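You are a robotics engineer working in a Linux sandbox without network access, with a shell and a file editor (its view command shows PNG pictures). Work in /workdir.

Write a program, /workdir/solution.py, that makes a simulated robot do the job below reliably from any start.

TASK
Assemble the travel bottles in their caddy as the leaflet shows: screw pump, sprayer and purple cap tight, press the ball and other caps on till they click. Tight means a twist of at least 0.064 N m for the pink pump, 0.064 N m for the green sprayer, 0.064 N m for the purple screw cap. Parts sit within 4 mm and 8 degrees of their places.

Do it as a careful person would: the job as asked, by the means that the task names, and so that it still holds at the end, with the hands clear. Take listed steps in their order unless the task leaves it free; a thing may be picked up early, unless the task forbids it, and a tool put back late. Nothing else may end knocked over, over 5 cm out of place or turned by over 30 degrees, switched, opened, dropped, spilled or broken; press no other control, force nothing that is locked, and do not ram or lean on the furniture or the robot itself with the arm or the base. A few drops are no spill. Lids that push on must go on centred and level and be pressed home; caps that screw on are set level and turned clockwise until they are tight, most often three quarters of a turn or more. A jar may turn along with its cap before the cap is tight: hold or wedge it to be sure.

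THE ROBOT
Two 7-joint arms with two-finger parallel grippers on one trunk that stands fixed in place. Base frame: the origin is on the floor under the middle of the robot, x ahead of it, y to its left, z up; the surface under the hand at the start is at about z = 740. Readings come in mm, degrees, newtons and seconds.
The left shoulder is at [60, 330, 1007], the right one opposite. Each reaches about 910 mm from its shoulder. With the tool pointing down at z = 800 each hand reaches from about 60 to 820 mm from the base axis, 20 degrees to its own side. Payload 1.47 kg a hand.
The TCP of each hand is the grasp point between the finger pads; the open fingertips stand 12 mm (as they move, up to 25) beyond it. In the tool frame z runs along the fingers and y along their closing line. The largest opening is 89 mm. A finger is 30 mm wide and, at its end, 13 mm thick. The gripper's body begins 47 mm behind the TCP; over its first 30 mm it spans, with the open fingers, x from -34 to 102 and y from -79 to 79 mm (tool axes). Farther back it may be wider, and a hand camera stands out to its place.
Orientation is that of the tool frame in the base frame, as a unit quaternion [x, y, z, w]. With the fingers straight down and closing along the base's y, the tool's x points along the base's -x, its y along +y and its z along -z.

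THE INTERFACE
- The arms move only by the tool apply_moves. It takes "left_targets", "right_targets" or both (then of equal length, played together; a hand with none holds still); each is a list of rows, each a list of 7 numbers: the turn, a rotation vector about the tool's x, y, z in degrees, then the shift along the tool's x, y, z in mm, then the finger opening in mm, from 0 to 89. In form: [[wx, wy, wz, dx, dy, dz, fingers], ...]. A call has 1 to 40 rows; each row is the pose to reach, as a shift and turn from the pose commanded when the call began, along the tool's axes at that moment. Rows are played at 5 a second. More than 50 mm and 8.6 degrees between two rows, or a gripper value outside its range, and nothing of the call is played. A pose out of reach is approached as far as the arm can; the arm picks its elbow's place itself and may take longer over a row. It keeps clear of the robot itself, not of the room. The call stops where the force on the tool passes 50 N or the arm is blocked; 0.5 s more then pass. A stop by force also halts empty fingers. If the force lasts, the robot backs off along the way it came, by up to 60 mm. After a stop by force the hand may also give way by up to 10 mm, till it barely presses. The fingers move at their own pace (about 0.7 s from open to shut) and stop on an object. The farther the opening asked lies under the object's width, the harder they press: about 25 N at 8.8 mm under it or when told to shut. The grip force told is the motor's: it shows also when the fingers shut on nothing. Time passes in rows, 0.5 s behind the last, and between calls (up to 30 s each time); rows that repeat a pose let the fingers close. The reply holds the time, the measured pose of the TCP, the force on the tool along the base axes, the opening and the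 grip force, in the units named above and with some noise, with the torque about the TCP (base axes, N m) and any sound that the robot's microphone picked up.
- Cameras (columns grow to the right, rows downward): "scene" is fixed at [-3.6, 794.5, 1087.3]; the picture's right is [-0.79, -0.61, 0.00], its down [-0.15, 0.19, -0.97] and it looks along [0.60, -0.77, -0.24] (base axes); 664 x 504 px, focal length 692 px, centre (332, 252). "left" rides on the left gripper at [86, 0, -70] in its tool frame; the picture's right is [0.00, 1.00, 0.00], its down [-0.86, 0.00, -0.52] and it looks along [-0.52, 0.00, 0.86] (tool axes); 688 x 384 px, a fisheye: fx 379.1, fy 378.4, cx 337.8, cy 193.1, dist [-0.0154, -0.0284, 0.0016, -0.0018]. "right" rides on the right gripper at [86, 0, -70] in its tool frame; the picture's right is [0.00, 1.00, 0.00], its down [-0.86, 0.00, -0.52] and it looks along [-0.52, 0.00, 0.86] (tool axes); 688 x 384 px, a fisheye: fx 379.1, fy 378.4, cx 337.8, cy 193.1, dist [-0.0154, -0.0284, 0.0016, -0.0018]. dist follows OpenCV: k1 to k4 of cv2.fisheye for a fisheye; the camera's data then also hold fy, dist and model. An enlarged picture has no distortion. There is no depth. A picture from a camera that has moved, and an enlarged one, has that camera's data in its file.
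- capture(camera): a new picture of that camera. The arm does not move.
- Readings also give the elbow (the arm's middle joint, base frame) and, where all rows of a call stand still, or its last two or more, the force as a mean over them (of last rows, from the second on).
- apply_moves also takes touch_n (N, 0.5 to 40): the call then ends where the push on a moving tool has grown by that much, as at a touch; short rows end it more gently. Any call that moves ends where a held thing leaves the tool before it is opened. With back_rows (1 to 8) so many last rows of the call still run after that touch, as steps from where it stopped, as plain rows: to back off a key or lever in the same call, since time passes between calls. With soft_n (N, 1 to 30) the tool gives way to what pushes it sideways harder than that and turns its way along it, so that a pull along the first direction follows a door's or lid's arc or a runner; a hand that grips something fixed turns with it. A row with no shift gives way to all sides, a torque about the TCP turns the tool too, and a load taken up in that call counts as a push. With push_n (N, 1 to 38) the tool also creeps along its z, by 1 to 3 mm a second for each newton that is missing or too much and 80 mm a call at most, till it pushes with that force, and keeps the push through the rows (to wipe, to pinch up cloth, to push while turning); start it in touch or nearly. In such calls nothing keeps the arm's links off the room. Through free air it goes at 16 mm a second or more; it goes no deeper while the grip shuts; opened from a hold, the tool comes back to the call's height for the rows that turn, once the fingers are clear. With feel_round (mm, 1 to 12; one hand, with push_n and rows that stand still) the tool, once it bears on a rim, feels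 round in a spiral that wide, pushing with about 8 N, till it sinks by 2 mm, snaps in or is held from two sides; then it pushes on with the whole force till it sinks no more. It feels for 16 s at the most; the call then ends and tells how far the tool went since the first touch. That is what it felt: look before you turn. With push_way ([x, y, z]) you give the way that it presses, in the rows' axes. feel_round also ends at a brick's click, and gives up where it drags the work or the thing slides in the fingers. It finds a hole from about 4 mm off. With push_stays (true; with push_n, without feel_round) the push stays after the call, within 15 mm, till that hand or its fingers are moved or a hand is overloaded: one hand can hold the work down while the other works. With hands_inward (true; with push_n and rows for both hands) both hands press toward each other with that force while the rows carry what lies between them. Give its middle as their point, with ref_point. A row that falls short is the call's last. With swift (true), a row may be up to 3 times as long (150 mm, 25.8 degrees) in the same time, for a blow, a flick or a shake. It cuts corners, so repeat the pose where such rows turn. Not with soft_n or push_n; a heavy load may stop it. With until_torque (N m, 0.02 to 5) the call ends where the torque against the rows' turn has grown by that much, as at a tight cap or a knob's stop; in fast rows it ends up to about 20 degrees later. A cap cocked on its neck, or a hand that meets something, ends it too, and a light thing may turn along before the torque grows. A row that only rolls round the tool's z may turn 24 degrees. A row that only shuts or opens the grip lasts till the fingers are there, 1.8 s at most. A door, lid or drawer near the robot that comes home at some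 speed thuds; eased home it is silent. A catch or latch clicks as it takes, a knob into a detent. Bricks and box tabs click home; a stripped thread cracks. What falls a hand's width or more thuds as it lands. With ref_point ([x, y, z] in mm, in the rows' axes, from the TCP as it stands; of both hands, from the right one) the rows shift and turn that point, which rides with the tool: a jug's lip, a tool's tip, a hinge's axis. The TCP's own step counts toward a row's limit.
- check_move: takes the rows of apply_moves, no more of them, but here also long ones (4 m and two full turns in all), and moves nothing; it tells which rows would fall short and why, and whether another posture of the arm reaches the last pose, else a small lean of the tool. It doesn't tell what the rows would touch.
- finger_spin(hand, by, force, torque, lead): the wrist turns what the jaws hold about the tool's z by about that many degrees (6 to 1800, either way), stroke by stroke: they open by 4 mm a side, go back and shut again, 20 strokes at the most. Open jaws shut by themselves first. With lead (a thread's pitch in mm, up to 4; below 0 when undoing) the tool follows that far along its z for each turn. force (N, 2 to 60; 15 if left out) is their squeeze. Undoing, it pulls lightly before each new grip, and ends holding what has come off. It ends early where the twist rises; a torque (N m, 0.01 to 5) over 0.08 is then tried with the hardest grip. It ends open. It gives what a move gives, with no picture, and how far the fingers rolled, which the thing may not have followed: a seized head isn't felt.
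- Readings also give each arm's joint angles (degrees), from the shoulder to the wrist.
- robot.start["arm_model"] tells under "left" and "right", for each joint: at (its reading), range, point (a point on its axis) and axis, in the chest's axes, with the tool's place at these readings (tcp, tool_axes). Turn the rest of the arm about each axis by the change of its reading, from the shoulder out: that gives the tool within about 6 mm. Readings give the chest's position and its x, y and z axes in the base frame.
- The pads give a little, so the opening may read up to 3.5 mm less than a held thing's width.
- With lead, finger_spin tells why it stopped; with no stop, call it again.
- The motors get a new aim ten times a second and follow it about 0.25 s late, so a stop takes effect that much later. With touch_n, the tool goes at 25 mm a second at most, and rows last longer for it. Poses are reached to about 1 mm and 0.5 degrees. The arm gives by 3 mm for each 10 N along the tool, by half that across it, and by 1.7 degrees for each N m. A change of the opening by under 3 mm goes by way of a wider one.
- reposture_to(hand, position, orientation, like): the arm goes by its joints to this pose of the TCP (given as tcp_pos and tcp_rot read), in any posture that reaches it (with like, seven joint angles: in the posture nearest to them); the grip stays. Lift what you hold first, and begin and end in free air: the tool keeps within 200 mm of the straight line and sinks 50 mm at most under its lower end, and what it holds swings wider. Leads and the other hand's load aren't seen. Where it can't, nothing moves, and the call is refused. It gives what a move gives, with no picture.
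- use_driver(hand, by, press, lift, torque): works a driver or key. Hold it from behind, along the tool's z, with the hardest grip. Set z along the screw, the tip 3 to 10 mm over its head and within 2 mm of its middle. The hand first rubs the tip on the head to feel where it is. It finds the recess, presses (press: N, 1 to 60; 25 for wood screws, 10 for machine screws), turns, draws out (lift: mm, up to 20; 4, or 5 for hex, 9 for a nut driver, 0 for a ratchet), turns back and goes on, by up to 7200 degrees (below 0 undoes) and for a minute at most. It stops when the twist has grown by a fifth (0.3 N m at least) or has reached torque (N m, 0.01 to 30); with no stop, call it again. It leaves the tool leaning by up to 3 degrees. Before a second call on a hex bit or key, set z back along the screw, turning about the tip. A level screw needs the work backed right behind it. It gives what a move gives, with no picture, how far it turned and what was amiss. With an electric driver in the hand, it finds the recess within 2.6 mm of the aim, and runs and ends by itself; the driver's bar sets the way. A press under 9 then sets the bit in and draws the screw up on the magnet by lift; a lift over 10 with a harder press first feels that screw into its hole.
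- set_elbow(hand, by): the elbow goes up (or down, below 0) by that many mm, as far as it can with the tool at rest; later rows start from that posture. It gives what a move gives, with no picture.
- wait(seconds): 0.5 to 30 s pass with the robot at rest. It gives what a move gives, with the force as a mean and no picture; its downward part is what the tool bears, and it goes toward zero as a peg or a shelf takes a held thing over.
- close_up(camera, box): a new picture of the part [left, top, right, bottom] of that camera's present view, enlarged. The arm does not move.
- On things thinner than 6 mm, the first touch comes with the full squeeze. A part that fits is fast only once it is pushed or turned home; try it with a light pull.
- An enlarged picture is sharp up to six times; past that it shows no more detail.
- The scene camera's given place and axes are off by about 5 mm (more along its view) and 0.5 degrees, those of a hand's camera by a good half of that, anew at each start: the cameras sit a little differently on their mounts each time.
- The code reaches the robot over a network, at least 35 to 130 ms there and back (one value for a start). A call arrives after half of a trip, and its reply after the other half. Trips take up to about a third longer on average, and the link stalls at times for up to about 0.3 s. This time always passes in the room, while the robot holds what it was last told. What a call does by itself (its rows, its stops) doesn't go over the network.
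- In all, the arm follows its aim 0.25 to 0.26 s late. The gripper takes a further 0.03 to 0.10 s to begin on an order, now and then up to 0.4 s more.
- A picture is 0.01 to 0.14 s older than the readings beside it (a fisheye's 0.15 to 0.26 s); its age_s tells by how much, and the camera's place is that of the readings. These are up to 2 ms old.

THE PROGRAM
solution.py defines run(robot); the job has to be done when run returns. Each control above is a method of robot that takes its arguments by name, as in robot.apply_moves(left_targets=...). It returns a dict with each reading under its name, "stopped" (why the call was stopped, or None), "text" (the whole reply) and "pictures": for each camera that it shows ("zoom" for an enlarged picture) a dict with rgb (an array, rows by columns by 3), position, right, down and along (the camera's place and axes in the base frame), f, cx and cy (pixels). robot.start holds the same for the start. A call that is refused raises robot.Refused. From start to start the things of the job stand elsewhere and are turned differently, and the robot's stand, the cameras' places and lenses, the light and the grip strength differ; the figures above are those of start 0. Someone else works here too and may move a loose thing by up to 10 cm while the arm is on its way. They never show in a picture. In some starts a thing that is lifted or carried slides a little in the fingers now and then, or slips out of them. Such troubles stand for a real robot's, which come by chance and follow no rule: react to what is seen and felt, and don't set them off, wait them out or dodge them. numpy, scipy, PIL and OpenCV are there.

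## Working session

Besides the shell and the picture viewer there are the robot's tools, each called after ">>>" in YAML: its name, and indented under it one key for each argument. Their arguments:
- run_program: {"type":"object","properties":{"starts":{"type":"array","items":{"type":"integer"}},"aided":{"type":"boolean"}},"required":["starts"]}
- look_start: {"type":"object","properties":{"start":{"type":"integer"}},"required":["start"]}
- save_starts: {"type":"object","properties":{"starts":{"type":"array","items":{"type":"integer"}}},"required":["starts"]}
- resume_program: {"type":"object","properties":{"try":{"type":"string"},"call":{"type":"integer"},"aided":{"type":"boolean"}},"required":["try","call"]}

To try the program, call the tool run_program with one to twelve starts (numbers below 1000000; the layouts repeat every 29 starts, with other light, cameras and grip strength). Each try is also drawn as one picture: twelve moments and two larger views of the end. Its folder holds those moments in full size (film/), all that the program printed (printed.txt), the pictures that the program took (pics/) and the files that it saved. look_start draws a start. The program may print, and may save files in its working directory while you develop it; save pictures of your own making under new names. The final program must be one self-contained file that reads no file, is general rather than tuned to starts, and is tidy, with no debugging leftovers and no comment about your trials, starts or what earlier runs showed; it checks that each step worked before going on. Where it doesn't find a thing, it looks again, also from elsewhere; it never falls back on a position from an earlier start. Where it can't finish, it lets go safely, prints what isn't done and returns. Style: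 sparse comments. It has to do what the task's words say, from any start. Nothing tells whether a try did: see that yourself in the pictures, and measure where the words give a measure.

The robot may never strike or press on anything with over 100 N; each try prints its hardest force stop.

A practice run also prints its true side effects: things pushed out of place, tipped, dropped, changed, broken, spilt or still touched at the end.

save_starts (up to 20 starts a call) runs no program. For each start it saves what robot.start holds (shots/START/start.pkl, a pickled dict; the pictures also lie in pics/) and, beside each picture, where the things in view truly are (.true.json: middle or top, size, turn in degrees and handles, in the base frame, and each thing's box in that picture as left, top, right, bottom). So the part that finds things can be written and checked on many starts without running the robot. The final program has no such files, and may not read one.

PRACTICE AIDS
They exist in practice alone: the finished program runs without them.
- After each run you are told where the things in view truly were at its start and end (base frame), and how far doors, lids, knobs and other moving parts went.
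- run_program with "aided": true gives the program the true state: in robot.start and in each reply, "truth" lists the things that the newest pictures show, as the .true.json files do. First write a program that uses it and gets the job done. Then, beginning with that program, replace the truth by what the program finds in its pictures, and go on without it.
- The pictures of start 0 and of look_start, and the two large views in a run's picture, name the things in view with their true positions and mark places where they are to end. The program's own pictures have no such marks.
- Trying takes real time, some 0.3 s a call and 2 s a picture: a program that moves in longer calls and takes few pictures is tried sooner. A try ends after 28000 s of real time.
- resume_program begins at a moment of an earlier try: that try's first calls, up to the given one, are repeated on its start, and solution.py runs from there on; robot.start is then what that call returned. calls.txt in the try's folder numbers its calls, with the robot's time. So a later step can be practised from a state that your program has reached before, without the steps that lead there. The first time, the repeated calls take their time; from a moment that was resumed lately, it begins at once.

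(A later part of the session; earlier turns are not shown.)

View /workdir/dev/m_left_0.png

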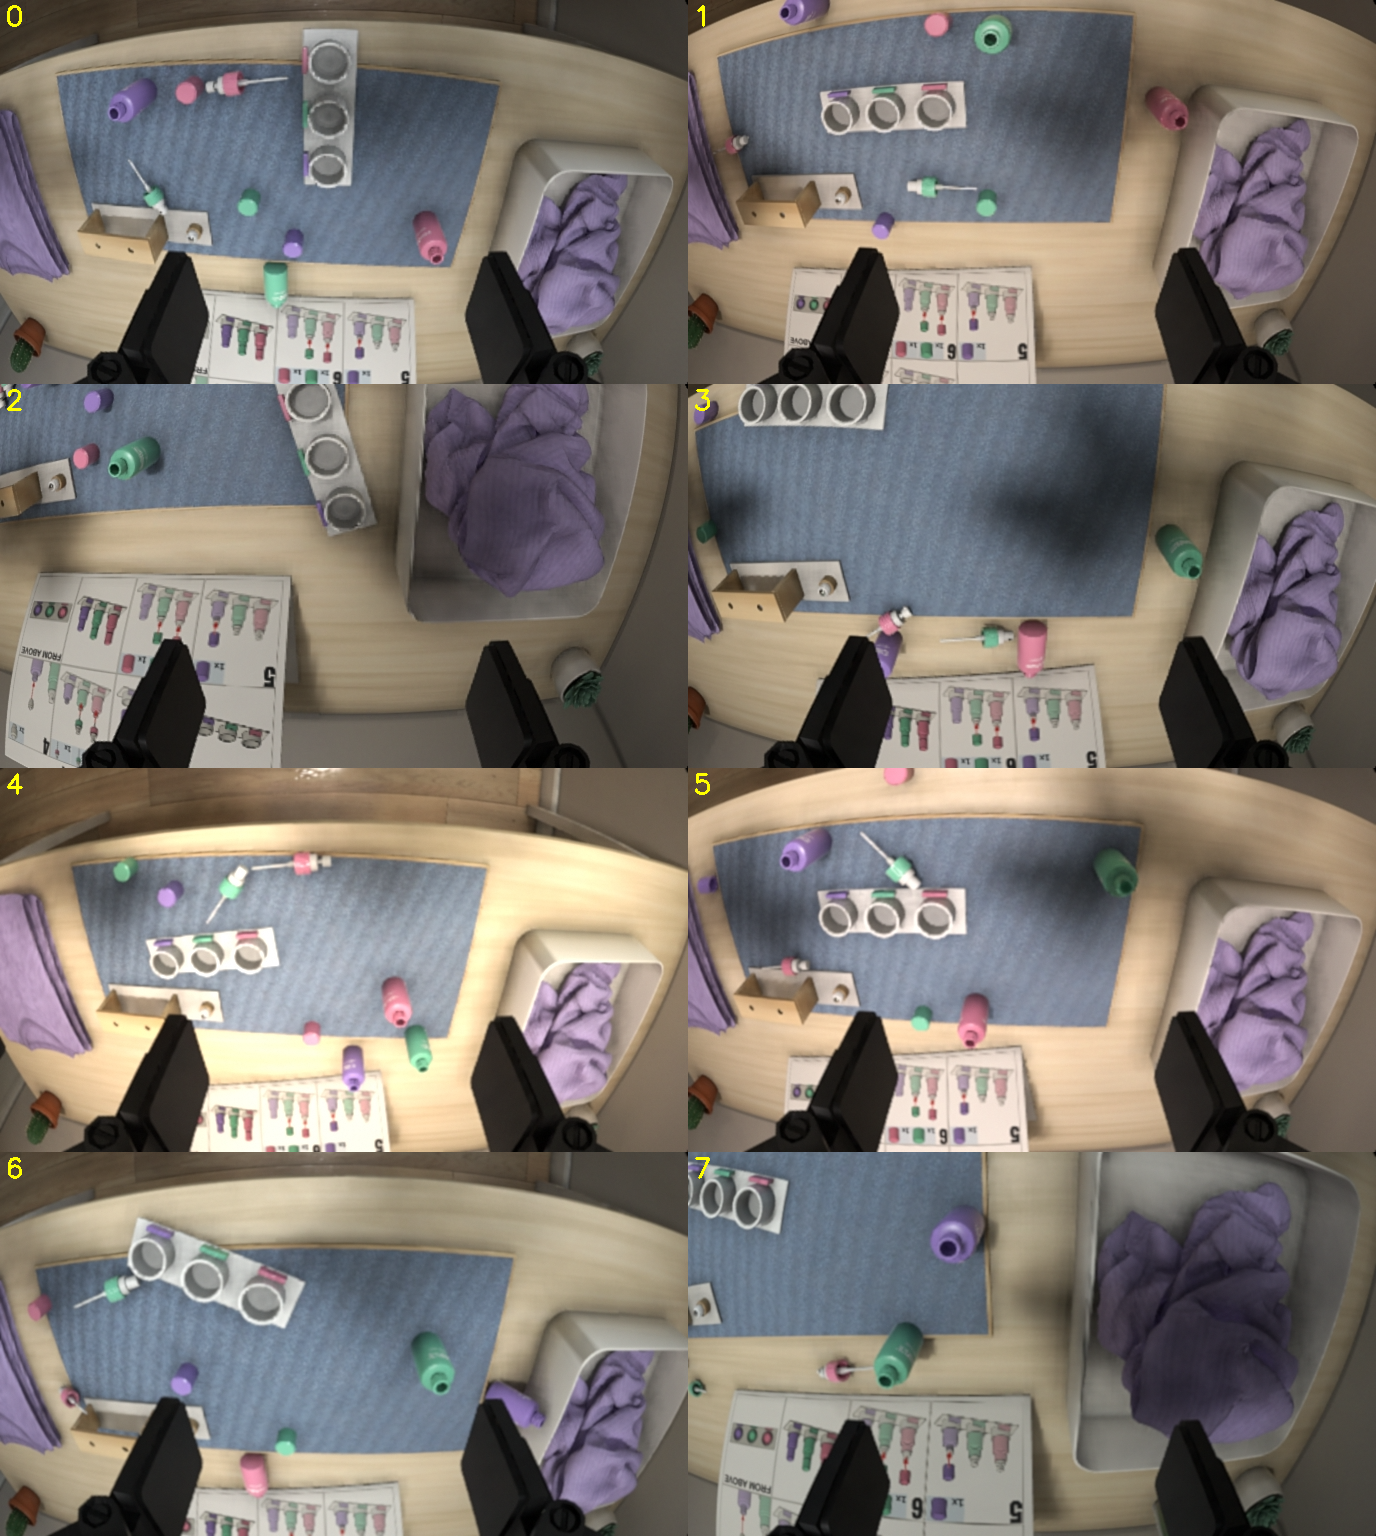

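```bash
cd /workdir; cat > solution.py <<'E'
import numpy as np, os, sys, time
from scipy.spatial.transform import Rotation as Rot
def run(robot):
    print(os.getcwd(), sys.version, os.listdir('.'))
    try: print(os.listdir('/workdir'))
    except Exception as e: print(e)
    print([k for k in dir(robot) if not k.startswith('_')])
    print(robot.start.keys())
    print(robot.start['truth'])
    r=robot.close_up(camera='scene',box=[0,120,160,260]); print(r['text']); print({k:v for k,v in r['pictures']['zoom'].items() if k!='rgb'}, r['pictures']['zoom']['rgb'].shape)
    robot.close_up(camera='scene',box=[130,120,290,260])
    robot.close_up(camera='scene',box=[20,235,180,375])
    robot.close_up(camera='scene',box=[150,200,310,340])
    st={'r':robot.start}
    def goto(h,p,R,w=88):
        r=st['r']; p0=np.array(r[h+'_tcp_pos']); R0=Rot.from_quat(r[h+'_tcp_rot'])
        rv=(R0.inv()*R).as_rotvec(degrees=True); d=R0.inv().apply(np.array(p)-p0)
        n=int(max(np.linalg.norm(rv)/8,np.linalg.norm(d)/45))+1
        rows=[[*(rv*k/n),*(d*k/n),w] for k in range(1,n+1)]
        st['r']=robot.apply_moves(**{h+'_targets':[[float(x) for x in a] for a in rows]})
        print(st['r']['text']); print(st['r'].keys(), st['r']['pictures'].keys())
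    D=Rot.from_quat([0,1,0,0])
    goto('left',[420,300,1000],D)
    goto('right',[400,100,860],D)
    r=robot.capture(camera='right'); print(r['text'],r['truth'])
    r=robot.close_up(camera='right',box=[300,100,620,280]); print(r['text']); print({k:v for k,v in r['pictures']['zoom'].items() if k!='rgb'}, r['pictures']['zoom']['rgb'].shape)
    goto('right',[560,20,860],D)
    robot.capture(camera='right')
    robot.close_up(camera='right',box=[200,60,520,240])
    robot.close_up(camera='right',box=[330,200,490,290])
    goto('right',[400,-200,1000],D)
    goto('left',[440,234,860],D)
    robot.capture(camera='left')
    robot.close_up(camera='left',box=[180,60,500,240])
    goto('left',[440,234,950],D)
    goto('left',[640,130,950],Rot.from_euler('y',-35,degrees=True)*D)
    robot.capture(camera='left')
    robot.close_up(camera='left',box=[160,0,520,200])
E
```

```text
(no output)
```

>>> run_program:
  starts: [0]
  aided: true

```text
start 0: the program ran to its end; ended at 14 s after 20 calls; force stops 0; side effects: none; picture: runs/004_start0/film.png
truly, at the start (base frame, mm): white bottle caddy middle [445.0, 234.0, 762.0], turned -1.0 degrees; pink travel bottle middle [592.0, 357.0, 786.0], turned -120.0 degrees; green travel bottle middle [703.0, 154.0, 759.0], turned 91.0 degrees; purple travel bottle middle [410.0, 18.0, 786.0], turned -157.0 degrees; pink pump middle [406.0, 147.0, 762.0], turned 6.0 degrees; pink bottle cap middle [410.0, 82.0, 762.0], turned 64.0 degrees; green sprayer middle [533.0, -2.0, 760.0], turned -67.0 degrees; green bottle cap middle [556.0, 135.0, 761.0], turned -71.0 degrees; white roller ball middle [604.0, 52.0, 769.0], turned -94.0 degrees; purple screw cap middle [617.0, 186.0, 763.0], turned -42.0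 degrees; wooden pump rack middle [599.0, -23.0, 780.0], turned -94.0 degrees; blue felt board middle [524.0, 142.0, 744.0], turned -94.0 degrees; folded lilac t-shirt middle [569.0, -384.0, 769.0], turned -89.0 degrees; folded lilac t-shirt middle [586.0, -379.0, 749.0], turned -91.0 degrees
truly, at the end (base frame, mm): white bottle caddy middle [445.0, 234.0, 762.0], turned -1.0 degrees; pink travel bottle middle [592.0, 357.0, 786.0], turned -120.0 degrees; green travel bottle middle [703.0, 154.0, 759.0], turned 91.0 degrees; purple travel bottle middle [410.0, 18.0, 786.0], turned -157.0 degrees; pink pump middle [406.0, 147.0, 762.0], turned 6.0 degrees; pink bottle cap middle [410.0, 82.0, 762.0], turned 64.0 degrees; green sprayer middle [533.0, -2.0, 760.0], turned -67.0 degrees; green bottle cap middle [556.0, 135.0, 761.0], turned -71.0 degrees; white roller ball middle [604.0, 52.0, 769.0], turned -94.0 degrees; purple screw cap middle [617.0, 186.0, 763.0], turned -42.0 degrees; travel bottle leaflet middle [833.0, 150.0, 873.0], turned -92.0 degrees; blue felt board middle [524.0, 142.0, 744.0], turned -94.0 degrees; wooden pump rack middle [599.0, -23.0, 780.0], turned -94.0 degrees; folded lilac t-shirt middle [569.0, -384.0, 769.0], turned -89.0 degrees; folded lilac t-shirt middle [586.0, -379.0, 749.0], turned -91.0 degrees
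n', 'chest axes', 'truth', 'pictures']) dict_keys([])
time: 12.3
left_tcp_pos: [439.0, 233.4, 949.2]
left_tcp_rot: [-0.001, 1.0, -0.001, 0.002]
left_contact_force: [-0.4, 0.5, 0.4]
left_ft_torque: [-0.04, 0.02, -0.01]
left_width: 88.4
left_gripper_force: 0.1
left_joint angles: [91.2, -40.6, -65.4, 132.1, -38.5, 71.8, -133.8]
left_elbow: [109.3, 504.8, 1244.7]
right_tcp_pos: [399.7, -200.0, 999.5]
right_tcp_rot: [0.0, 1.0, 0.0, 0.0]
right_contact_force: [0.7, 1.0, 0.5]
right_ft_torque: [-0.03, 0.01, -0.01]
right_width: 88.6
right_gripper_force: 0.1
right_joint angles: [26.8, -21.8, -5.2, 133.0, -2.0, 68.7, -157.3]
right_elbow: [8.1, -360.9, 1296.0]
left joints allow a turn about the tool's z of: [60.0, -340.0]
chest position: [0.0, 0.1, 1007.0]
chest axes: [[1.0, 0.0, -0.0001], [0.0, 1.0, -0.0002], [0.0001, 0.0002, 1.0]]
dict_keys(['stopped', 'text', 'time', 'left_tcp_pos', 'left_tcp_rot', 'left_contact_force', 'left_ft_torque', 'left_width', 'left_gripper_force', 'left_joint angles', 'left_elbow', 'right_tcp_pos', 'right_tcp_rot', 'right_contact_force', 'right_ft_torque', 'right_width', 'right_gripper_force', 'right_joint angles', 'right_elbow', "left joints allow a turn about the tool's z of", 'chest position', 'chest axes', 'truth', 'pictures']) dict_keys([])
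time: 14.2
left_tcp_pos: [640.6, 129.4, 950.4]
left_tcp_rot: [0.0, 0.955, 0.001, 0.297]
left_contact_force: [-0.3, 0.0, 0.4]
left_ft_torque: [0.01, 0.0, 0.0]
left_width: 88.4
left_gripper_force: 0.0
left_joint angles: [140.4, -27.2, -112.5, 113.9, -67.6, 38.0, -112.0]
left_elbow: [208.4, 386.8, 1258.7]
right_tcp_pos: [399.6, -200.5, 999.5]
right_tcp_rot: [0.0, 1.0, 0.0, 0.0]
right_contact_force: [-0.5, 0.3, -0.9]
right_ft_torque: [0.0, -0.01, 0.01]
right_width: 88.6
right_gripper_force: 0.1
right_joint angles: [26.8, -21.8, -5.2, 133.0, -2.1, 68.7, -157.2]
right_elbow: [7.5, -362.9, 1298.4]
left joints allow a turn about the tool's z of: [60.0, -300.0]
chest position: [0.0, -0.1, 1007.0]
chest axes: [[1.0, -0.0001, 0.0], [0.0001, 1.0, 0.0], [0.0, 0.0, 1.0]]
dict_keys(['stopped', 'text', 'time', 'left_tcp_pos', 'left_tcp_rot', 'left_contact_force', 'left_ft_torque', 'left_width', 'left_gripper_force', 'left_joint angles', 'left_elbow', 'right_tcp_pos', 'right_tcp_rot', 'right_contact_force', 'right_ft_torque', 'right_width', 'right_gripper_force', 'right_joint angles', 'right_elbow', "left joints allow a turn about the tool's z of", 'chest position', 'chest axes', 'truth', 'pictures']) dict_keys([])
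```

```bash
cd /workdir/runs/004_start0; ls . pics film; head -c 3500 printed.txt; echo; cat calls.txt | cut -c1-200; grep -n -A3 "zoom\|'f':" printed.txt | cut -c1-400 | head -30
```

```text
.:
calls.txt
film
film.png
pics
printed.txt
solution.py

film:
00_0s.png
01_0s.png
02_7s.png
03_7s.png
04_7s.png
05_7s.png
06_12s.png
07_12s.png
08_12s.png
09_12s.png
10_14s.png
11_14s.png

pics:
000_left.json
000_left.png
000_right.json
000_right.png
000_scene.json
000_scene.png
001_zoom.json
001_zoom.png
002_zoom.json
002_zoom.png
003_zoom.json
003_zoom.png
004_zoom.json
004_zoom.png
007_right.json
007_right.png
008_zoom.json
008_zoom.png
011_right.json
011_right.png
012_zoom.json
012_zoom.png
013_zoom.json
013_zoom.png
016_left.json
016_left.png
017_zoom.json
017_zoom.png
021_left.json
021_left.png
022_zoom.json
022_zoom.png
/workdir/runs/004_start0 3.13.15 (main, Aug  5 2026, 12:25:43) [GCC 15.3.0] ['.link', 'solution.py', 'printed.txt', 'pics']
['shots', 'solution.py', 'dev', 'pics', 'start0', 'runs']
['Refused', 'start']
dict_keys(['stopped', 'text', 'time', 'left_tcp_pos', 'left_tcp_rot', 'left_contact_force', 'left_ft_torque', 'left_width', 'left_gripper_force', 'left_joint angles', 'left_elbow', 'right_tcp_pos', 'right_tcp_rot', 'right_contact_force', 'right_ft_torque', 'right_width', 'right_gripper_force', 'right_joint angles', 'right_elbow', 'chest position', 'chest axes', 'truth', 'pictures', 'arm_model'])
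[{'name': 'white bottle caddy', 'centre': [445.0, 234.0, 762.0], 'size': [184.0, 56.0, 28.0], 'yaw': -1.0, 'tilt': 0, 'foot_top_z': [748.0, 776.0]}, {'name': 'pink travel bottle', 'centre': [592.0, 357.0, 786.0], 'size': [34.0, 34.0, 76.0], 'yaw': -120.0, 'tilt': 0, 'foot_top_z': [748.0, 824.0]}, {'name': 'green travel bottle', 'centre': [703.0, 154.0, 759.0], 'size': [34.0, 34.0, 76.0], 'yaw': 91.0, 'tilt': 87, 'foot_top_z': [733.0, 784.0]}, {'name': 'purple travel bottle', 'centre': [410.0, 18.0, 786.0], 'size': [34.0, 34.0, 76.0], 'yaw': -157.0, 'tilt': 0, 'foot_top_z': [748.0, 824.0]}, {'name': 'pink pump', 'centre': [406.0, 147.0, 762.0], 'size': [25.0, 25.0, 90.0], 'yaw': 6.0, 'tilt': 94, 'foot_top_z': [743.0, 780.0]}, {'name': 'pink bottle cap', 'centre': [410.0, 82.0, 762.0], 'size': [25.0, 25.0, 28.0], 'yaw': 64.0, 'tilt': 0, 'foot_top_z': [748.0, 776.0]}, {'name': 'green sprayer', 'centre': [533.0, -2.0, 760.0], 'size': [25.0, 25.0, 88.0], 'yaw': -67.0, 'tilt': 91, 'foot_top_z': [745.0, 776.0]}, {'name': 'green bottle cap', 'centre': [556.0, 135.0, 761.0], 'size': [25.0, 25.0, 26.0], 'yaw': -71.0, 'tilt': 0, 'foot_top_z': [748.0, 774.0]}, {'name': 'white roller ball', 'centre': [604.0, 52.0, 769.0], 'size': [15.0, 15.0, 21.0], 'yaw': -94.0, 'tilt': 0, 'foot_top_z': [759.0, 780.0]}, {'name': 'purple screw cap', 'centre': [617.0, 186.0, 763.0], 'size': [25.0, 25.0, 31.0], 'yaw': -42.0, 'tilt': 0, 'foot_top_z': [748.0, 779.0]}, {'name': 'wooden pump rack', 'centre': [599.0, -23.0, 780.0], 'size': [191.0, 56.0, 64.0], 'yaw': -94.0, 'tilt': 0, 'foot_top_z': [748.0, 812.0]}, {'name': 'blue felt board', 'centre': [524.0, 142.0, 744.0], 'size': [560.0, 280.0, 8.0], 'yaw': -94.0, 'tilt': 0, 'foot_top_z': [740.0, 748.0]}, {'name': 'folded lilac t-shirt', 'centre': [569.0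, -384.0, 769.0], 'size': [286.0, 372.0, 20.0], 'yaw': -89.0, 'tilt': 0, 'foot_top_z': [760.0, 779.0]}, {'name': 'folded lilac t-shirt', 'centre': [586.0, -379.0, 749.0], 'size': [286.0, 372.0, 20.0], 'yaw': -91.0, 'tilt': 0, 'foot_top_z': [736.0, 762.0]}]
3.60 times; it has an f, cx and cy of its own
{'position': array([  -3.6,  794.5, 1087.3]), 'right': array([-0.789 , -0.6144,  0.    ]), 'down': array([-0.1474,  0.1893, -0.9708]), 'along': array([ 0.5965, -0.7659, -0.24  ]), 'f': 2492.5, 'cx': 1195.2, 'cy': 475.2, 'age_s': 0.046} (504, 664, 3)
time: 1.5
left_tcp_pos: [419.4, 300.8, 1000.2]
left_tcp_rot: [0.0, 1.0, 0.0, 0.0]
left_contact_force: [0.1, 0.8, -0.2]
left_ft_torque: [0.02, -0.04, -0.01]
left_width: 88.4
left_gripper_force: 0.1
left_joint angles: [78.1, -47.9, -55.2, 130.6, -37.8, 83.4, -140.8]
left_elbow: [58.2, 529.8, 1226.7]
right_tcp_pos: [448.7, -112.0, 1054.6]
right_tcp_rot: [0.0, 1.0, 0.0, 0.0]
right_contact_force: [-0.6, -0.1, 0.3]
right_ft_torque: [0.0, 0.0, 0.03]
right_width: 88.6
right_gripper_force: 0.0
right_joint angles: [34.6, -6.6, -5.0, 109.8, -0.6, 76
1 0.1 s close_up
2 0.2 s close_up
3 0.3 s close_up
4 0.3 s close_up
5 1.5 s apply_moves
6 4.2 s apply_moves
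7 4.3 s capture
8 4.4 s close_up
9 6.5 s apply_moves
10 6.6 s capture
11 6.7 s close_up
12 6.8 s close_up
13 9.6 s apply_moves
14 10.9 s apply_moves
15 11.0 s capture
16 11.1 s close_up
17 12.3 s apply_moves
18 14.2 s apply_moves
19 14.3 s capture
20 14.4 s close_up
7:{'position': array([  -3.6,  794.5, 1087.3]), 'right': array([-0.789 , -0.6144,  0.    ]), 'down': array([-0.1474,  0.1893, -0.9708]), 'along': array([ 0.5965, -0.7659, -0.24  ]), 'f': 2492.5, 'cx': 1195.2, 'cy': 475.2, 'age_s': 0.046} (504, 664, 3)
8-time: 1.5
9-left_tcp_pos: [419.4, 300.8, 1000.2]
10-left_tcp_rot: [0.0, 1.0, 0.0, 0.0]
--
52:{'position': array([314.9,  99.1, 928.9]), 'right': array([2.e-04, 1.e+00, 6.e-04]), 'down': array([ 8.550e-01, -5.000e-04,  5.186e-01]), 'along': array([ 5.186e-01,  4.000e-04, -8.550e-01]), 'f': 635.8, 'cx': 64.9, 'cy': 351.1, 'age_s': 0.239} (688, 688, 3)
53-time: 6.5
54-left_tcp_pos: [419.5, 300.9, 1000.4]
55-left_tcp_rot: [0.0, 1.0, 0.0, 0.001]
```

View /workdir/runs/004_start0/film.png

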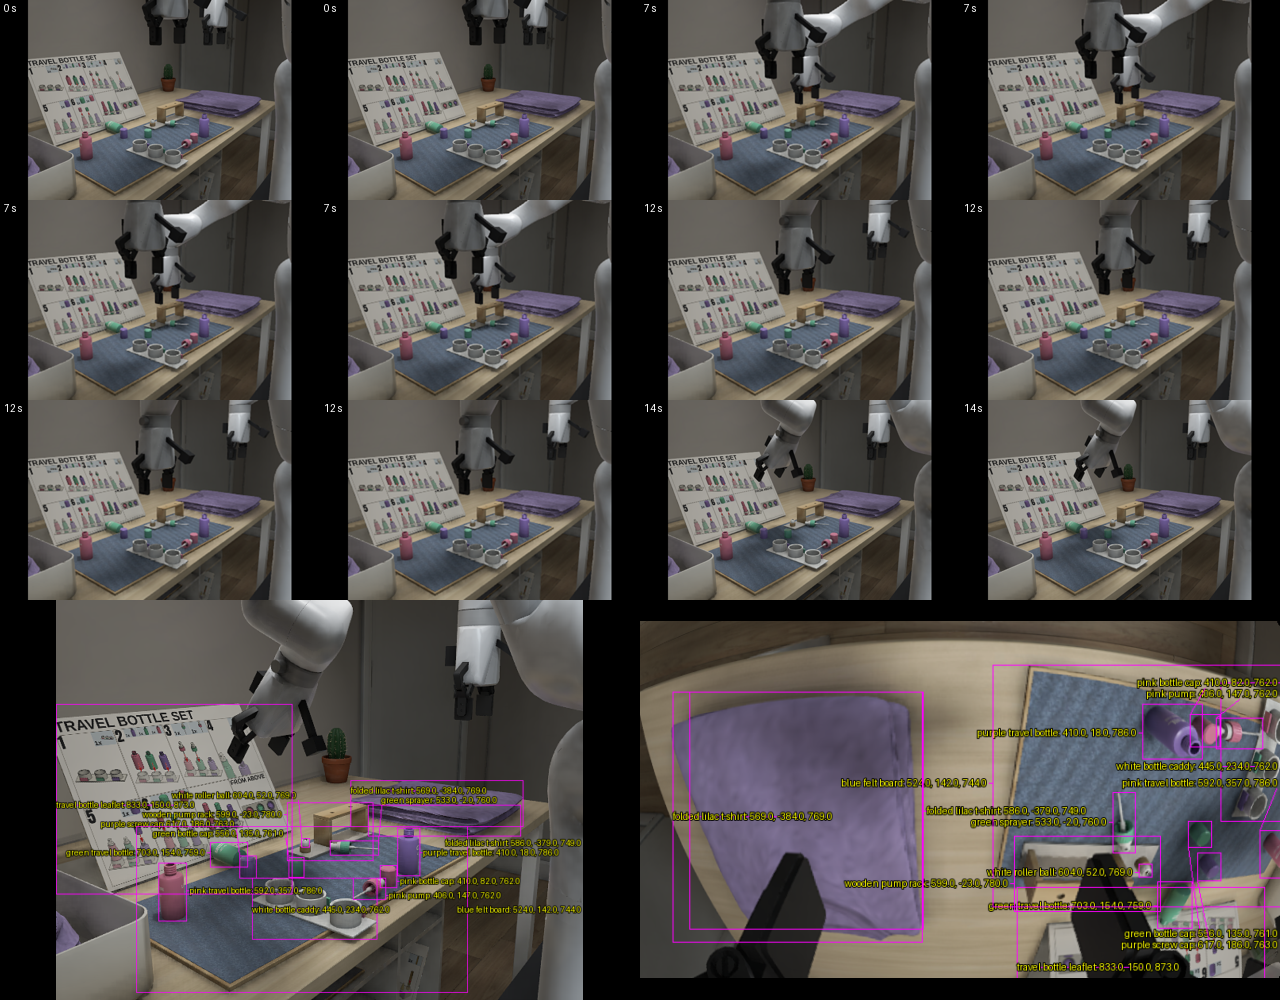

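```bash
cd /workdir; cat > dev/cat.py <<'E'
import sys,cv2,numpy as np
def cat(out,files,cols=2,scale=1.0):
    ims=[cv2.imread(f) if isinstance(f,str) else f for f in files]
    if scale!=1: ims=[cv2.resize(i,None,fx=scale,fy=scale,interpolation=cv2.INTER_AREA if scale<1 else cv2.INTER_CUBIC) for i in ims]
    H=max(i.shape[0] for i in ims);W=max(i.shape[1] for i in ims)
    ims=[cv2.copyMakeBorder(i,0,H-i.shape[0],0,W-i.shape[1],0) for i in ims]
    while len(ims)%cols: ims.append(np.zeros_like(ims[0]))
    cv2.imwrite(out,np.vstack([np.hstack(ims[i:i+cols]) for i in range(0,len(ims),cols)]))
if __name__=='__main__':
    cat('/workdir/dev/v.png',sys.argv[3:],int(sys.argv[1]),float(sys.argv[2]))
E
cd runs/004_start0/pics; python3 /workdir/dev/cat.py 2 1 001_zoom.png 002_zoom.png 003_zoom.png 004_zoom.png; cp /workdir/dev/v.png /workdir/dev/v1.png;  python3 /workdir/dev/cat.py 2 1 008_zoom.png 012_zoom.png 013_zoom.png 017_zoom.png
```

```text
(no output)
```

View /workdir/dev/v1.png

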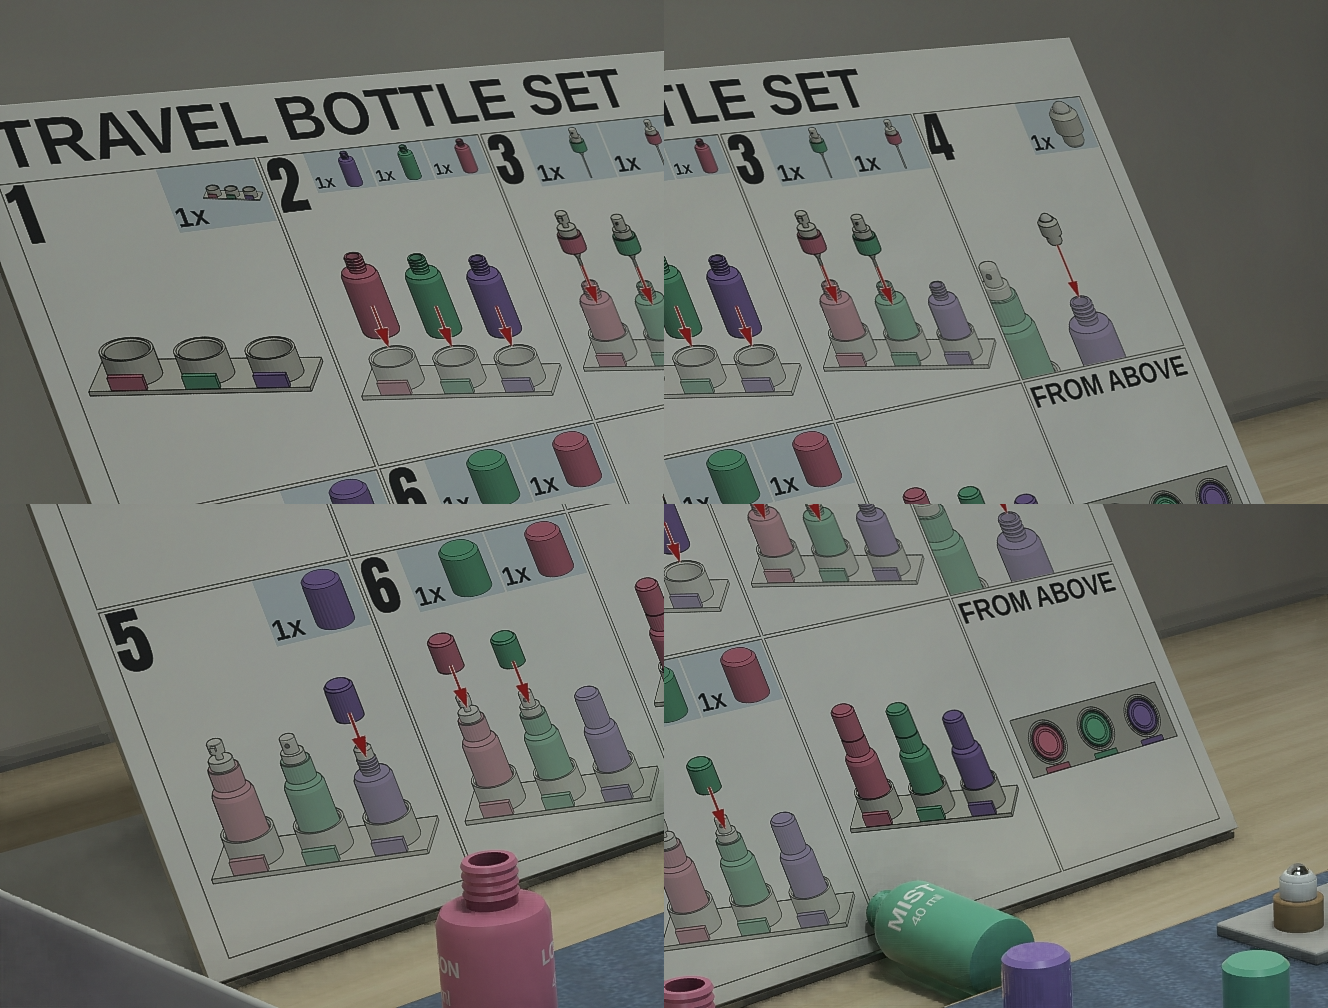

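View /workdir/dev/v.png

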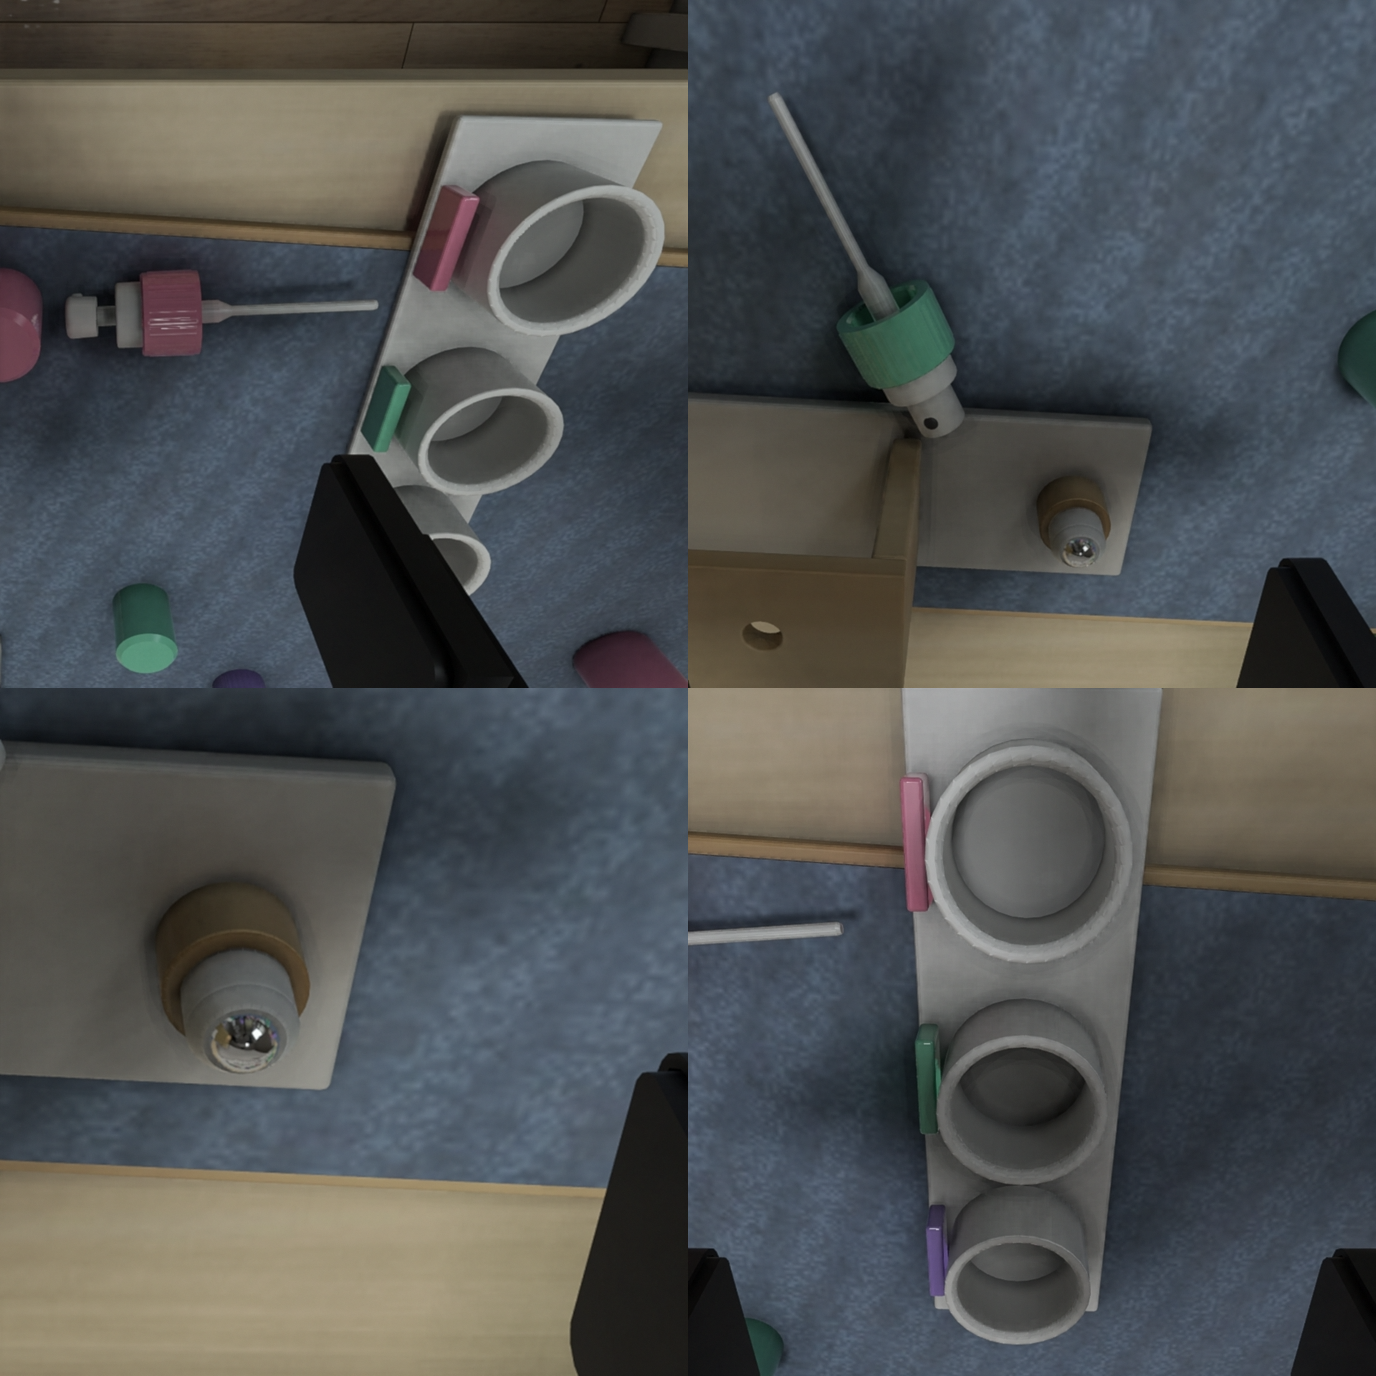

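```bash
cd /workdir; cat > dev/lib0.py <<'E'
import numpy as np, pickle, json
from scipy.spatial.transform import Rotation as Rot
D=Rot.from_quat([0,1,0,0])
def frame(z,x):
    z=np.array(z,float); z/=np.linalg.norm(z); x=np.array(x,float); x-=z*(x@z); x/=np.linalg.norm(x)
    return Rot.from_matrix(np.array([x,np.cross(z,x),z]).T)
def yaw(a): return Rot.from_euler('z',a,degrees=True)
def short(r,h):
    keep=[l for l in r['text'].split('\n') if not l.startswith(('left_','right_','chest','time'))]
    f=lambda k:np.round(r[h+k],3).tolist()
    return f"t={r['time']} p={f('_tcp_pos')} F={f('_contact_force')} T={f('_ft_torque')} w={r[h+'_width']} g={r[h+'_gripper_force']} stop={r['stopped']} {keep}"
class B:
    def __init__(s,robot):
        s.robot=robot; s.r=robot.start; s.w={h:min(89,robot.start[h+'_width']) for h in('left','right')}
        s.truth={t['name']:t for t in robot.start.get('truth',[])}
    def pose(s,h): return np.array(s.r[h+'_tcp_pos']),Rot.from_quat(s.r[h+'_tcp_rot'])
    def call(s,name,h,**k):
        r=getattr(s.robot,name)(**k)
        if 'left_tcp_pos' in r: s.r=r; print(name,h,short(r,h))
        else: print(name,r['text'])
        return r
    def goto(s,h,p=None,R=None,w=None,step=45,rstep=8,hold=0,**k):
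        p0,R0=s.pose(h)
        if p is None: p=p0
        if R is None: R=R0
        if w is not None: s.w[h]=w
        rv=(R0.inv()*R).as_rotvec(degrees=True); d=R0.inv().apply(np.array(p)-p0)
        n=int(max(np.linalg.norm(rv)/rstep,np.linalg.norm(d)/step))+1
        rows=[[float(x) for x in [*(rv*i/n),*(d*i/n),s.w[h]]] for i in range(1,n+1)]
        rows+=rows[-1:]*hold
        return s.call('apply_moves',h,**{h+'_targets':rows},**k)
    def rel(s,h,rows,**k):
        s.w[h]=rows[-1][6]
        return s.call('apply_moves',h,**{h+'_targets':[[float(x) for x in r] for r in rows]},**k)
    def grip(s,h,w): return s.rel(h,[[0,0,0,0,0,0,w]]*2)
    def cam(s,c):
        if c=='scene':
            if not hasattr(s,'sc'):
                s.sc=(s.robot.start.get('pictures',{}).get('scene') or s.robot.capture(camera='scene')['pictures']['scene'])
            return s.sc
        p,R=s.pose(c)
        return dict(position=p+R.apply([86,0,-70]),right=R.apply([0,1,0]),down=R.apply([-.855,0,-.519]),along=R.apply([-.519,0,.855]),f=379.,cx=338,cy=193,model='fisheye')
    def zoom(s,c,P,half):
        k=s.cam(c); d=np.array(P)-k['position']; v=np.array([d@k['right'],d@k['down'],d@k['along']])
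        if 'model' in k:
            r=np.hypot(v[0],v[1]); th=np.arctan2(r,v[2]); u=k['f']*th*v[:2]/r+[k['cx'],k['cy']]
        else: u=k['f']*v[:2]/v[2]+[k['cx'],k['cy']]
        a=k['f']*half/np.linalg.norm(d)
        W,H=(664,504) if c=='scene' else (688,384)
        box=[int(max(0,u[0]-a)),int(max(0,u[1]-a)),int(min(W,u[0]+a)),int(min(H,u[1]+a))]
        r=s.robot.close_up(camera=c,box=box)
        for t in r.get('truth',[]): s.truth[t['name']]=t
        print('zoom',c,box,r['text'])
        return r
    def tr(s,*names):
        for n in names:
            t=s.truth[n]; print('   TRUE',n,t['centre'],'yaw',t['yaw'],'tilt',t['tilt'],{k:v for k,v in t.items() if k not in('name','centre','yaw','tilt','size')})
E
cat > solution.py <<'E'
import sys; sys.path.insert(0,'/workdir/dev')
from lib0 import *
def run(robot):
    b=B(robot)
    b.goto('left',[450,200,950],yaw(90)*D)
    # right camera looks horizontally along +y
    R=frame([0,.855,.519],[0,-.519,.855])
    b.goto('right',[450,-100,1000])
    b.goto('right',[450,-50,1020],frame([0,.855,-.519],[0,-.519,-.855]))
    print(b.cam('right'))
    for w in (89,60,40,25,10,0):
        b.grip('left',w); b.zoom('right',[450,200,1010],120)
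    b.goto('left',[450,200,950],yaw(0)*D)
    b.zoom('right',[420,200,1010],120)
    b.grip('left',89)
    b.zoom('right',[420,200,1010],120)
    robot.capture(camera='right')
    for w in (89,40,25,0):
        b.grip('left',w); robot.capture(camera='left')
    print(robot.check_move(left_targets=[[0,0,0,0,0,100,50],[0,0,170,0,0,100,50]]))
    print(robot.check_move(left_targets=[[0,0,0,-700,0,100,50]]))
E
```

```text
(no output)
```

>>> run_program:
  starts: [4]
  aided: true

```text
start 4: the program ran to its end; ended at 28 s after 30 calls; force stops 0; side effects: none; picture: runs/005_start4/film.png
truly, at the start (base frame, mm): white bottle caddy middle [508.0, 2.0, 762.0], turned -85.0 degrees; pink travel bottle middle [562.0, 248.0, 786.0], turned 48.0 degrees; green travel bottle middle [647.0, 289.0, 786.0], turned -43.0 degrees; purple travel bottle middle [695.0, 196.0, 778.0], turned 27.0 degrees; pink pump middle [388.0, 119.0, 761.0], turned -175.0 degrees; pink bottle cap middle [637.0, 135.0, 762.0], turned 126.0 degrees; green sprayer middle [425.0, 38.0, 761.0], turned -129.0 degrees; green bottle cap middle [381.0, -94.0, 761.0], turned -118.0 degrees; white roller ball middle [597.0, -17.0, 769.0], turned -92.0 degrees; purple screw cap middle [418.0, -32.0, 763.0], turned 164.0 degrees; wooden pump rack middle [595.0, -92.0, 780.0], turned -92.0 degrees; blue felt board middle [515.0, 71.0, 744.0], turned -92.0 degrees
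truly, at the end (base frame, mm): white bottle caddy middle [508.0, 2.0, 762.0], turned -85.0 degrees; pink travel bottle middle [562.0, 248.0, 786.0], turned 48.0 degrees; green travel bottle middle [647.0, 289.0, 786.0], turned -43.0 degrees; purple travel bottle middle [695.0, 196.0, 778.0], turned 27.0 degrees; pink pump middle [388.0, 119.0, 761.0], turned -175.0 degrees; pink bottle cap middle [637.0, 135.0, 762.0], turned 126.0 degrees; green sprayer middle [425.0, 38.0, 761.0], turned -129.0 degrees; green bottle cap middle [381.0, -94.0, 761.0], turned -118.0 degrees; white roller ball middle [597.0, -17.0, 769.0], turned -92.0 degrees; purple screw cap middle [418.0, -32.0, 763.0], turned 164.0 degrees; blue felt board middle [515.0, 71.0, 744.0], turned -92.0 degrees; wooden pump rack middle [595.0, -92.0, 780.0], turned -92.0 degrees; white washing basket middle [625.0, 540.0, 785.0], turned 180.0 degrees; lilac t-shirt middle [648.0, 548.0, 788.0]
.0, 638.0, 747.0]], 'top_z': 888.0}], 'pictures': {}}
{'stopped': None, 'text': 'left hand would fall short: row 1 (row 1: the arm is stretched; short by 397.0 mm and 0.0 degrees; no clear posture reaches the last pose from here)', 'left hand would fall short': 'row 1 (row 1: the arm is stretched; short by 397.0 mm and 0.0 degrees; no clear posture reaches the last pose from here)', 'truth': [{'name': 'white bottle caddy', 'centre': [508.0, 2.0, 762.0], 'size': [184.0, 56.0, 28.0], 'yaw': -85.0, 'tilt': 0, 'foot_top_z': [748.0, 776.0]}, {'name': 'pink travel bottle', 'centre': [562.0, 248.0, 786.0], 'size': [34.0, 34.0, 76.0], 'yaw': 48.0, 'tilt': 0, 'foot_top_z': [748.0, 824.0]}, {'name': 'green travel bottle', 'centre': [647.0, 289.0, 786.0], 'size': [34.0, 34.0, 76.0], 'yaw': -43.0, 'tilt': 0, 'foot_top_z': [748.0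, 824.0]}, {'name': 'purple travel bottle', 'centre': [695.0, 196.0, 778.0], 'size': [34.0, 34.0, 76.0], 'yaw': 27.0, 'tilt': 0, 'foot_top_z': [740.0, 816.0]}, {'name': 'pink pump', 'centre': [388.0, 119.0, 761.0], 'size': [25.0, 25.0, 90.0], 'yaw': -175.0, 'tilt': 90, 'foot_top_z': [748.0, 773.0]}, {'name': 'pink bottle cap', 'centre': [637.0, 135.0, 762.0], 'size': [25.0, 25.0, 28.0], 'yaw': 126.0, 'tilt': 0, 'foot_top_z': [748.0, 776.0]}, {'name': 'green sprayer', 'centre': [425.0, 38.0, 761.0], 'size': [25.0, 25.0, 88.0], 'yaw': -129.0, 'tilt': 90, 'foot_top_z': [748.0, 773.0]}, {'name': 'green bottle cap', 'centre': [381.0, -94.0, 761.0], 'size': [25.0, 25.0, 26.0], 'yaw': -118.0, 'tilt': 0, 'foot_top_z': [748.0, 774.0]}, {'name': 'white roller ball', 'centre': [597.0, -17.0, 769.0], 'size': [15.0, 15.0, 21.0], 'yaw': -92.0, 'tilt': 0, 'foot_top_z': [759.0, 780.0]}, {'name': 'purple screw cap', 'centre': [418.0, -32.0, 763.0], 'size': [25.0, 25.0, 31.0], 'yaw': 164.0, 'tilt': 0, 'foot_top_z': [748.0, 779.0]}, {'name': 'blue felt board', 'centre': [515.0, 71.0, 744.0], 'size': [560.0, 280.0, 8.0], 'yaw': -92.0, 'tilt': 0, 'foot_top_z': [740.0, 748.0]}, {'name': 'wooden pump rack', 'centre': [595.0, -92.0, 780.0], 'size': [191.0, 56.0, 64.0], 'yaw': -92.0, 'tilt': 0, 'foot_top_z': [748.0, 812.0]}, {'name': 'white washing basket', 'centre': [625.0, 540.0, 785.0], 'size': [310.0, 250.0, 90.0], 'yaw': 180.0, 'tilt': 0, 'foot_top_z': [740.0, 830.0]}, {'name': 'lilac t-shirt', 'centre': [648.0, 548.0, 788.0], 'corners': [[500.0, 612.0, 751.0], [547.0, 463.0, 746.0], [723.0, 485.0, 805.0], [719.0, 638.0, 747.0]], 'top_z': 888.0}], 'pictures': {}}
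```

```bash
cd /workdir/runs/005_start4; cut -c1-260 printed.txt | tail -14; ls pics | grep png; cd pics; python3 /workdir/dev/cat.py 3 0.85 $(ls *zoom.png | sed -n '1p;3p;4p;6p;7p;8p')
```

```text
apply_moves left t=15.4 p=[449.5, 200.3, 950.4] F=[-0.2, -0.3, 0.1] T=[0.03, 0.01, -0.03] w=10.1 g=0.1 stop=None ["left joints allow a turn about the tool's z of: [110.0, -250.0]"]
zoom right [284, 133, 533, 382] 2.27 times; it has an f, cx and cy of its own
apply_moves left t=16.7 p=[449.5, 200.4, 950.4] F=[-0.6, -0.2, 0.2] T=[-0.01, -0.02, 0.0] w=0.1 g=21.7 stop=None ["left joints allow a turn about the tool's z of: [110.0, -250.0]"]
zoom right [284, 133, 533, 382] 2.27 times; it has an f, cx and cy of its own
apply_moves left t=19.9 p=[450.1, 199.3, 949.8] F=[0.2, 0.2, 0.7] T=[-0.02, -0.01, -0.02] w=0.1 g=22.6 stop=None ["left joints allow a turn about the tool's z of: [20.0, -340.0]"]
zoom right [315, 128, 564, 378] 2.15 times; it has an f, cx and cy of its own
apply_moves left t=21.7 p=[450.0, 199.1, 949.8] F=[0.3, 0.2, -1.0] T=[0.02, -0.02, 0.02] w=88.8 g=0.0 stop=None ["left joints allow a turn about the tool's z of: [20.0, -340.0]"]
zoom right [315, 128, 564, 378] 2.15 times; it has an f, cx and cy of its own
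apply_moves left t=23.0 p=[450.0, 199.1, 949.9] F=[-0.5, -0.5, -0.3] T=[0.0, 0.01, 0.0] w=88.8 g=0.1 stop=None ["left joints allow a turn about the tool's z of: [20.0, -340.0]"]
apply_moves left t=24.6 p=[450.0, 199.1, 949.9] F=[-0.1, -0.2, -0.9] T=[0.0, -0.01, -0.02] w=39.8 g=0.0 stop=None ["left joints allow a turn about the tool's z of: [20.0, -340.0]"]
apply_moves left t=25.9 p=[450.0, 199.1, 949.9] F=[-1.1, -0.1, -0.3] T=[0.02, 0.02, -0.01] w=24.1 g=0.1 stop=None ["left joints allow a turn about the tool's z of: [20.0, -340.0]"]
apply_moves left t=27.3 p=[450.0, 199.1, 949.9] F=[0.5, 0.2, 0.0] T=[0.0, -0.03, 0.01] w=0.0 g=22.6 stop=None ["left joints allow a turn about the tool's z of: [20.0, -340.0]"]
{'stopped': None, 'text': 'left hand would fall short: row 2 (row 2: joint 7 at its end (1 is at the shoulder); short by 0.0 mm and 103.0 degrees; another posture of the arm reaches the last pose)', 'left hand would fall short': 'row 2 (row 2: joint 7 at its e
{'stopped': None, 'text': 'left hand would fall short: row 1 (row 1: the arm is stretched; short by 397.0 mm and 0.0 degrees; no clear posture reaches the last pose from here)', 'left hand would fall short': 'row 1 (row 1: the arm is stretched; short by 397.0 
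000_left.png
000_right.png
000_scene.png
006_zoom.png
009_zoom.png
011_zoom.png
013_zoom.png
015_zoom.png
018_zoom.png
020_zoom.png
022_zoom.png
024_right.png
026_left.png
028_left.png
030_left.png
033_left.png
```

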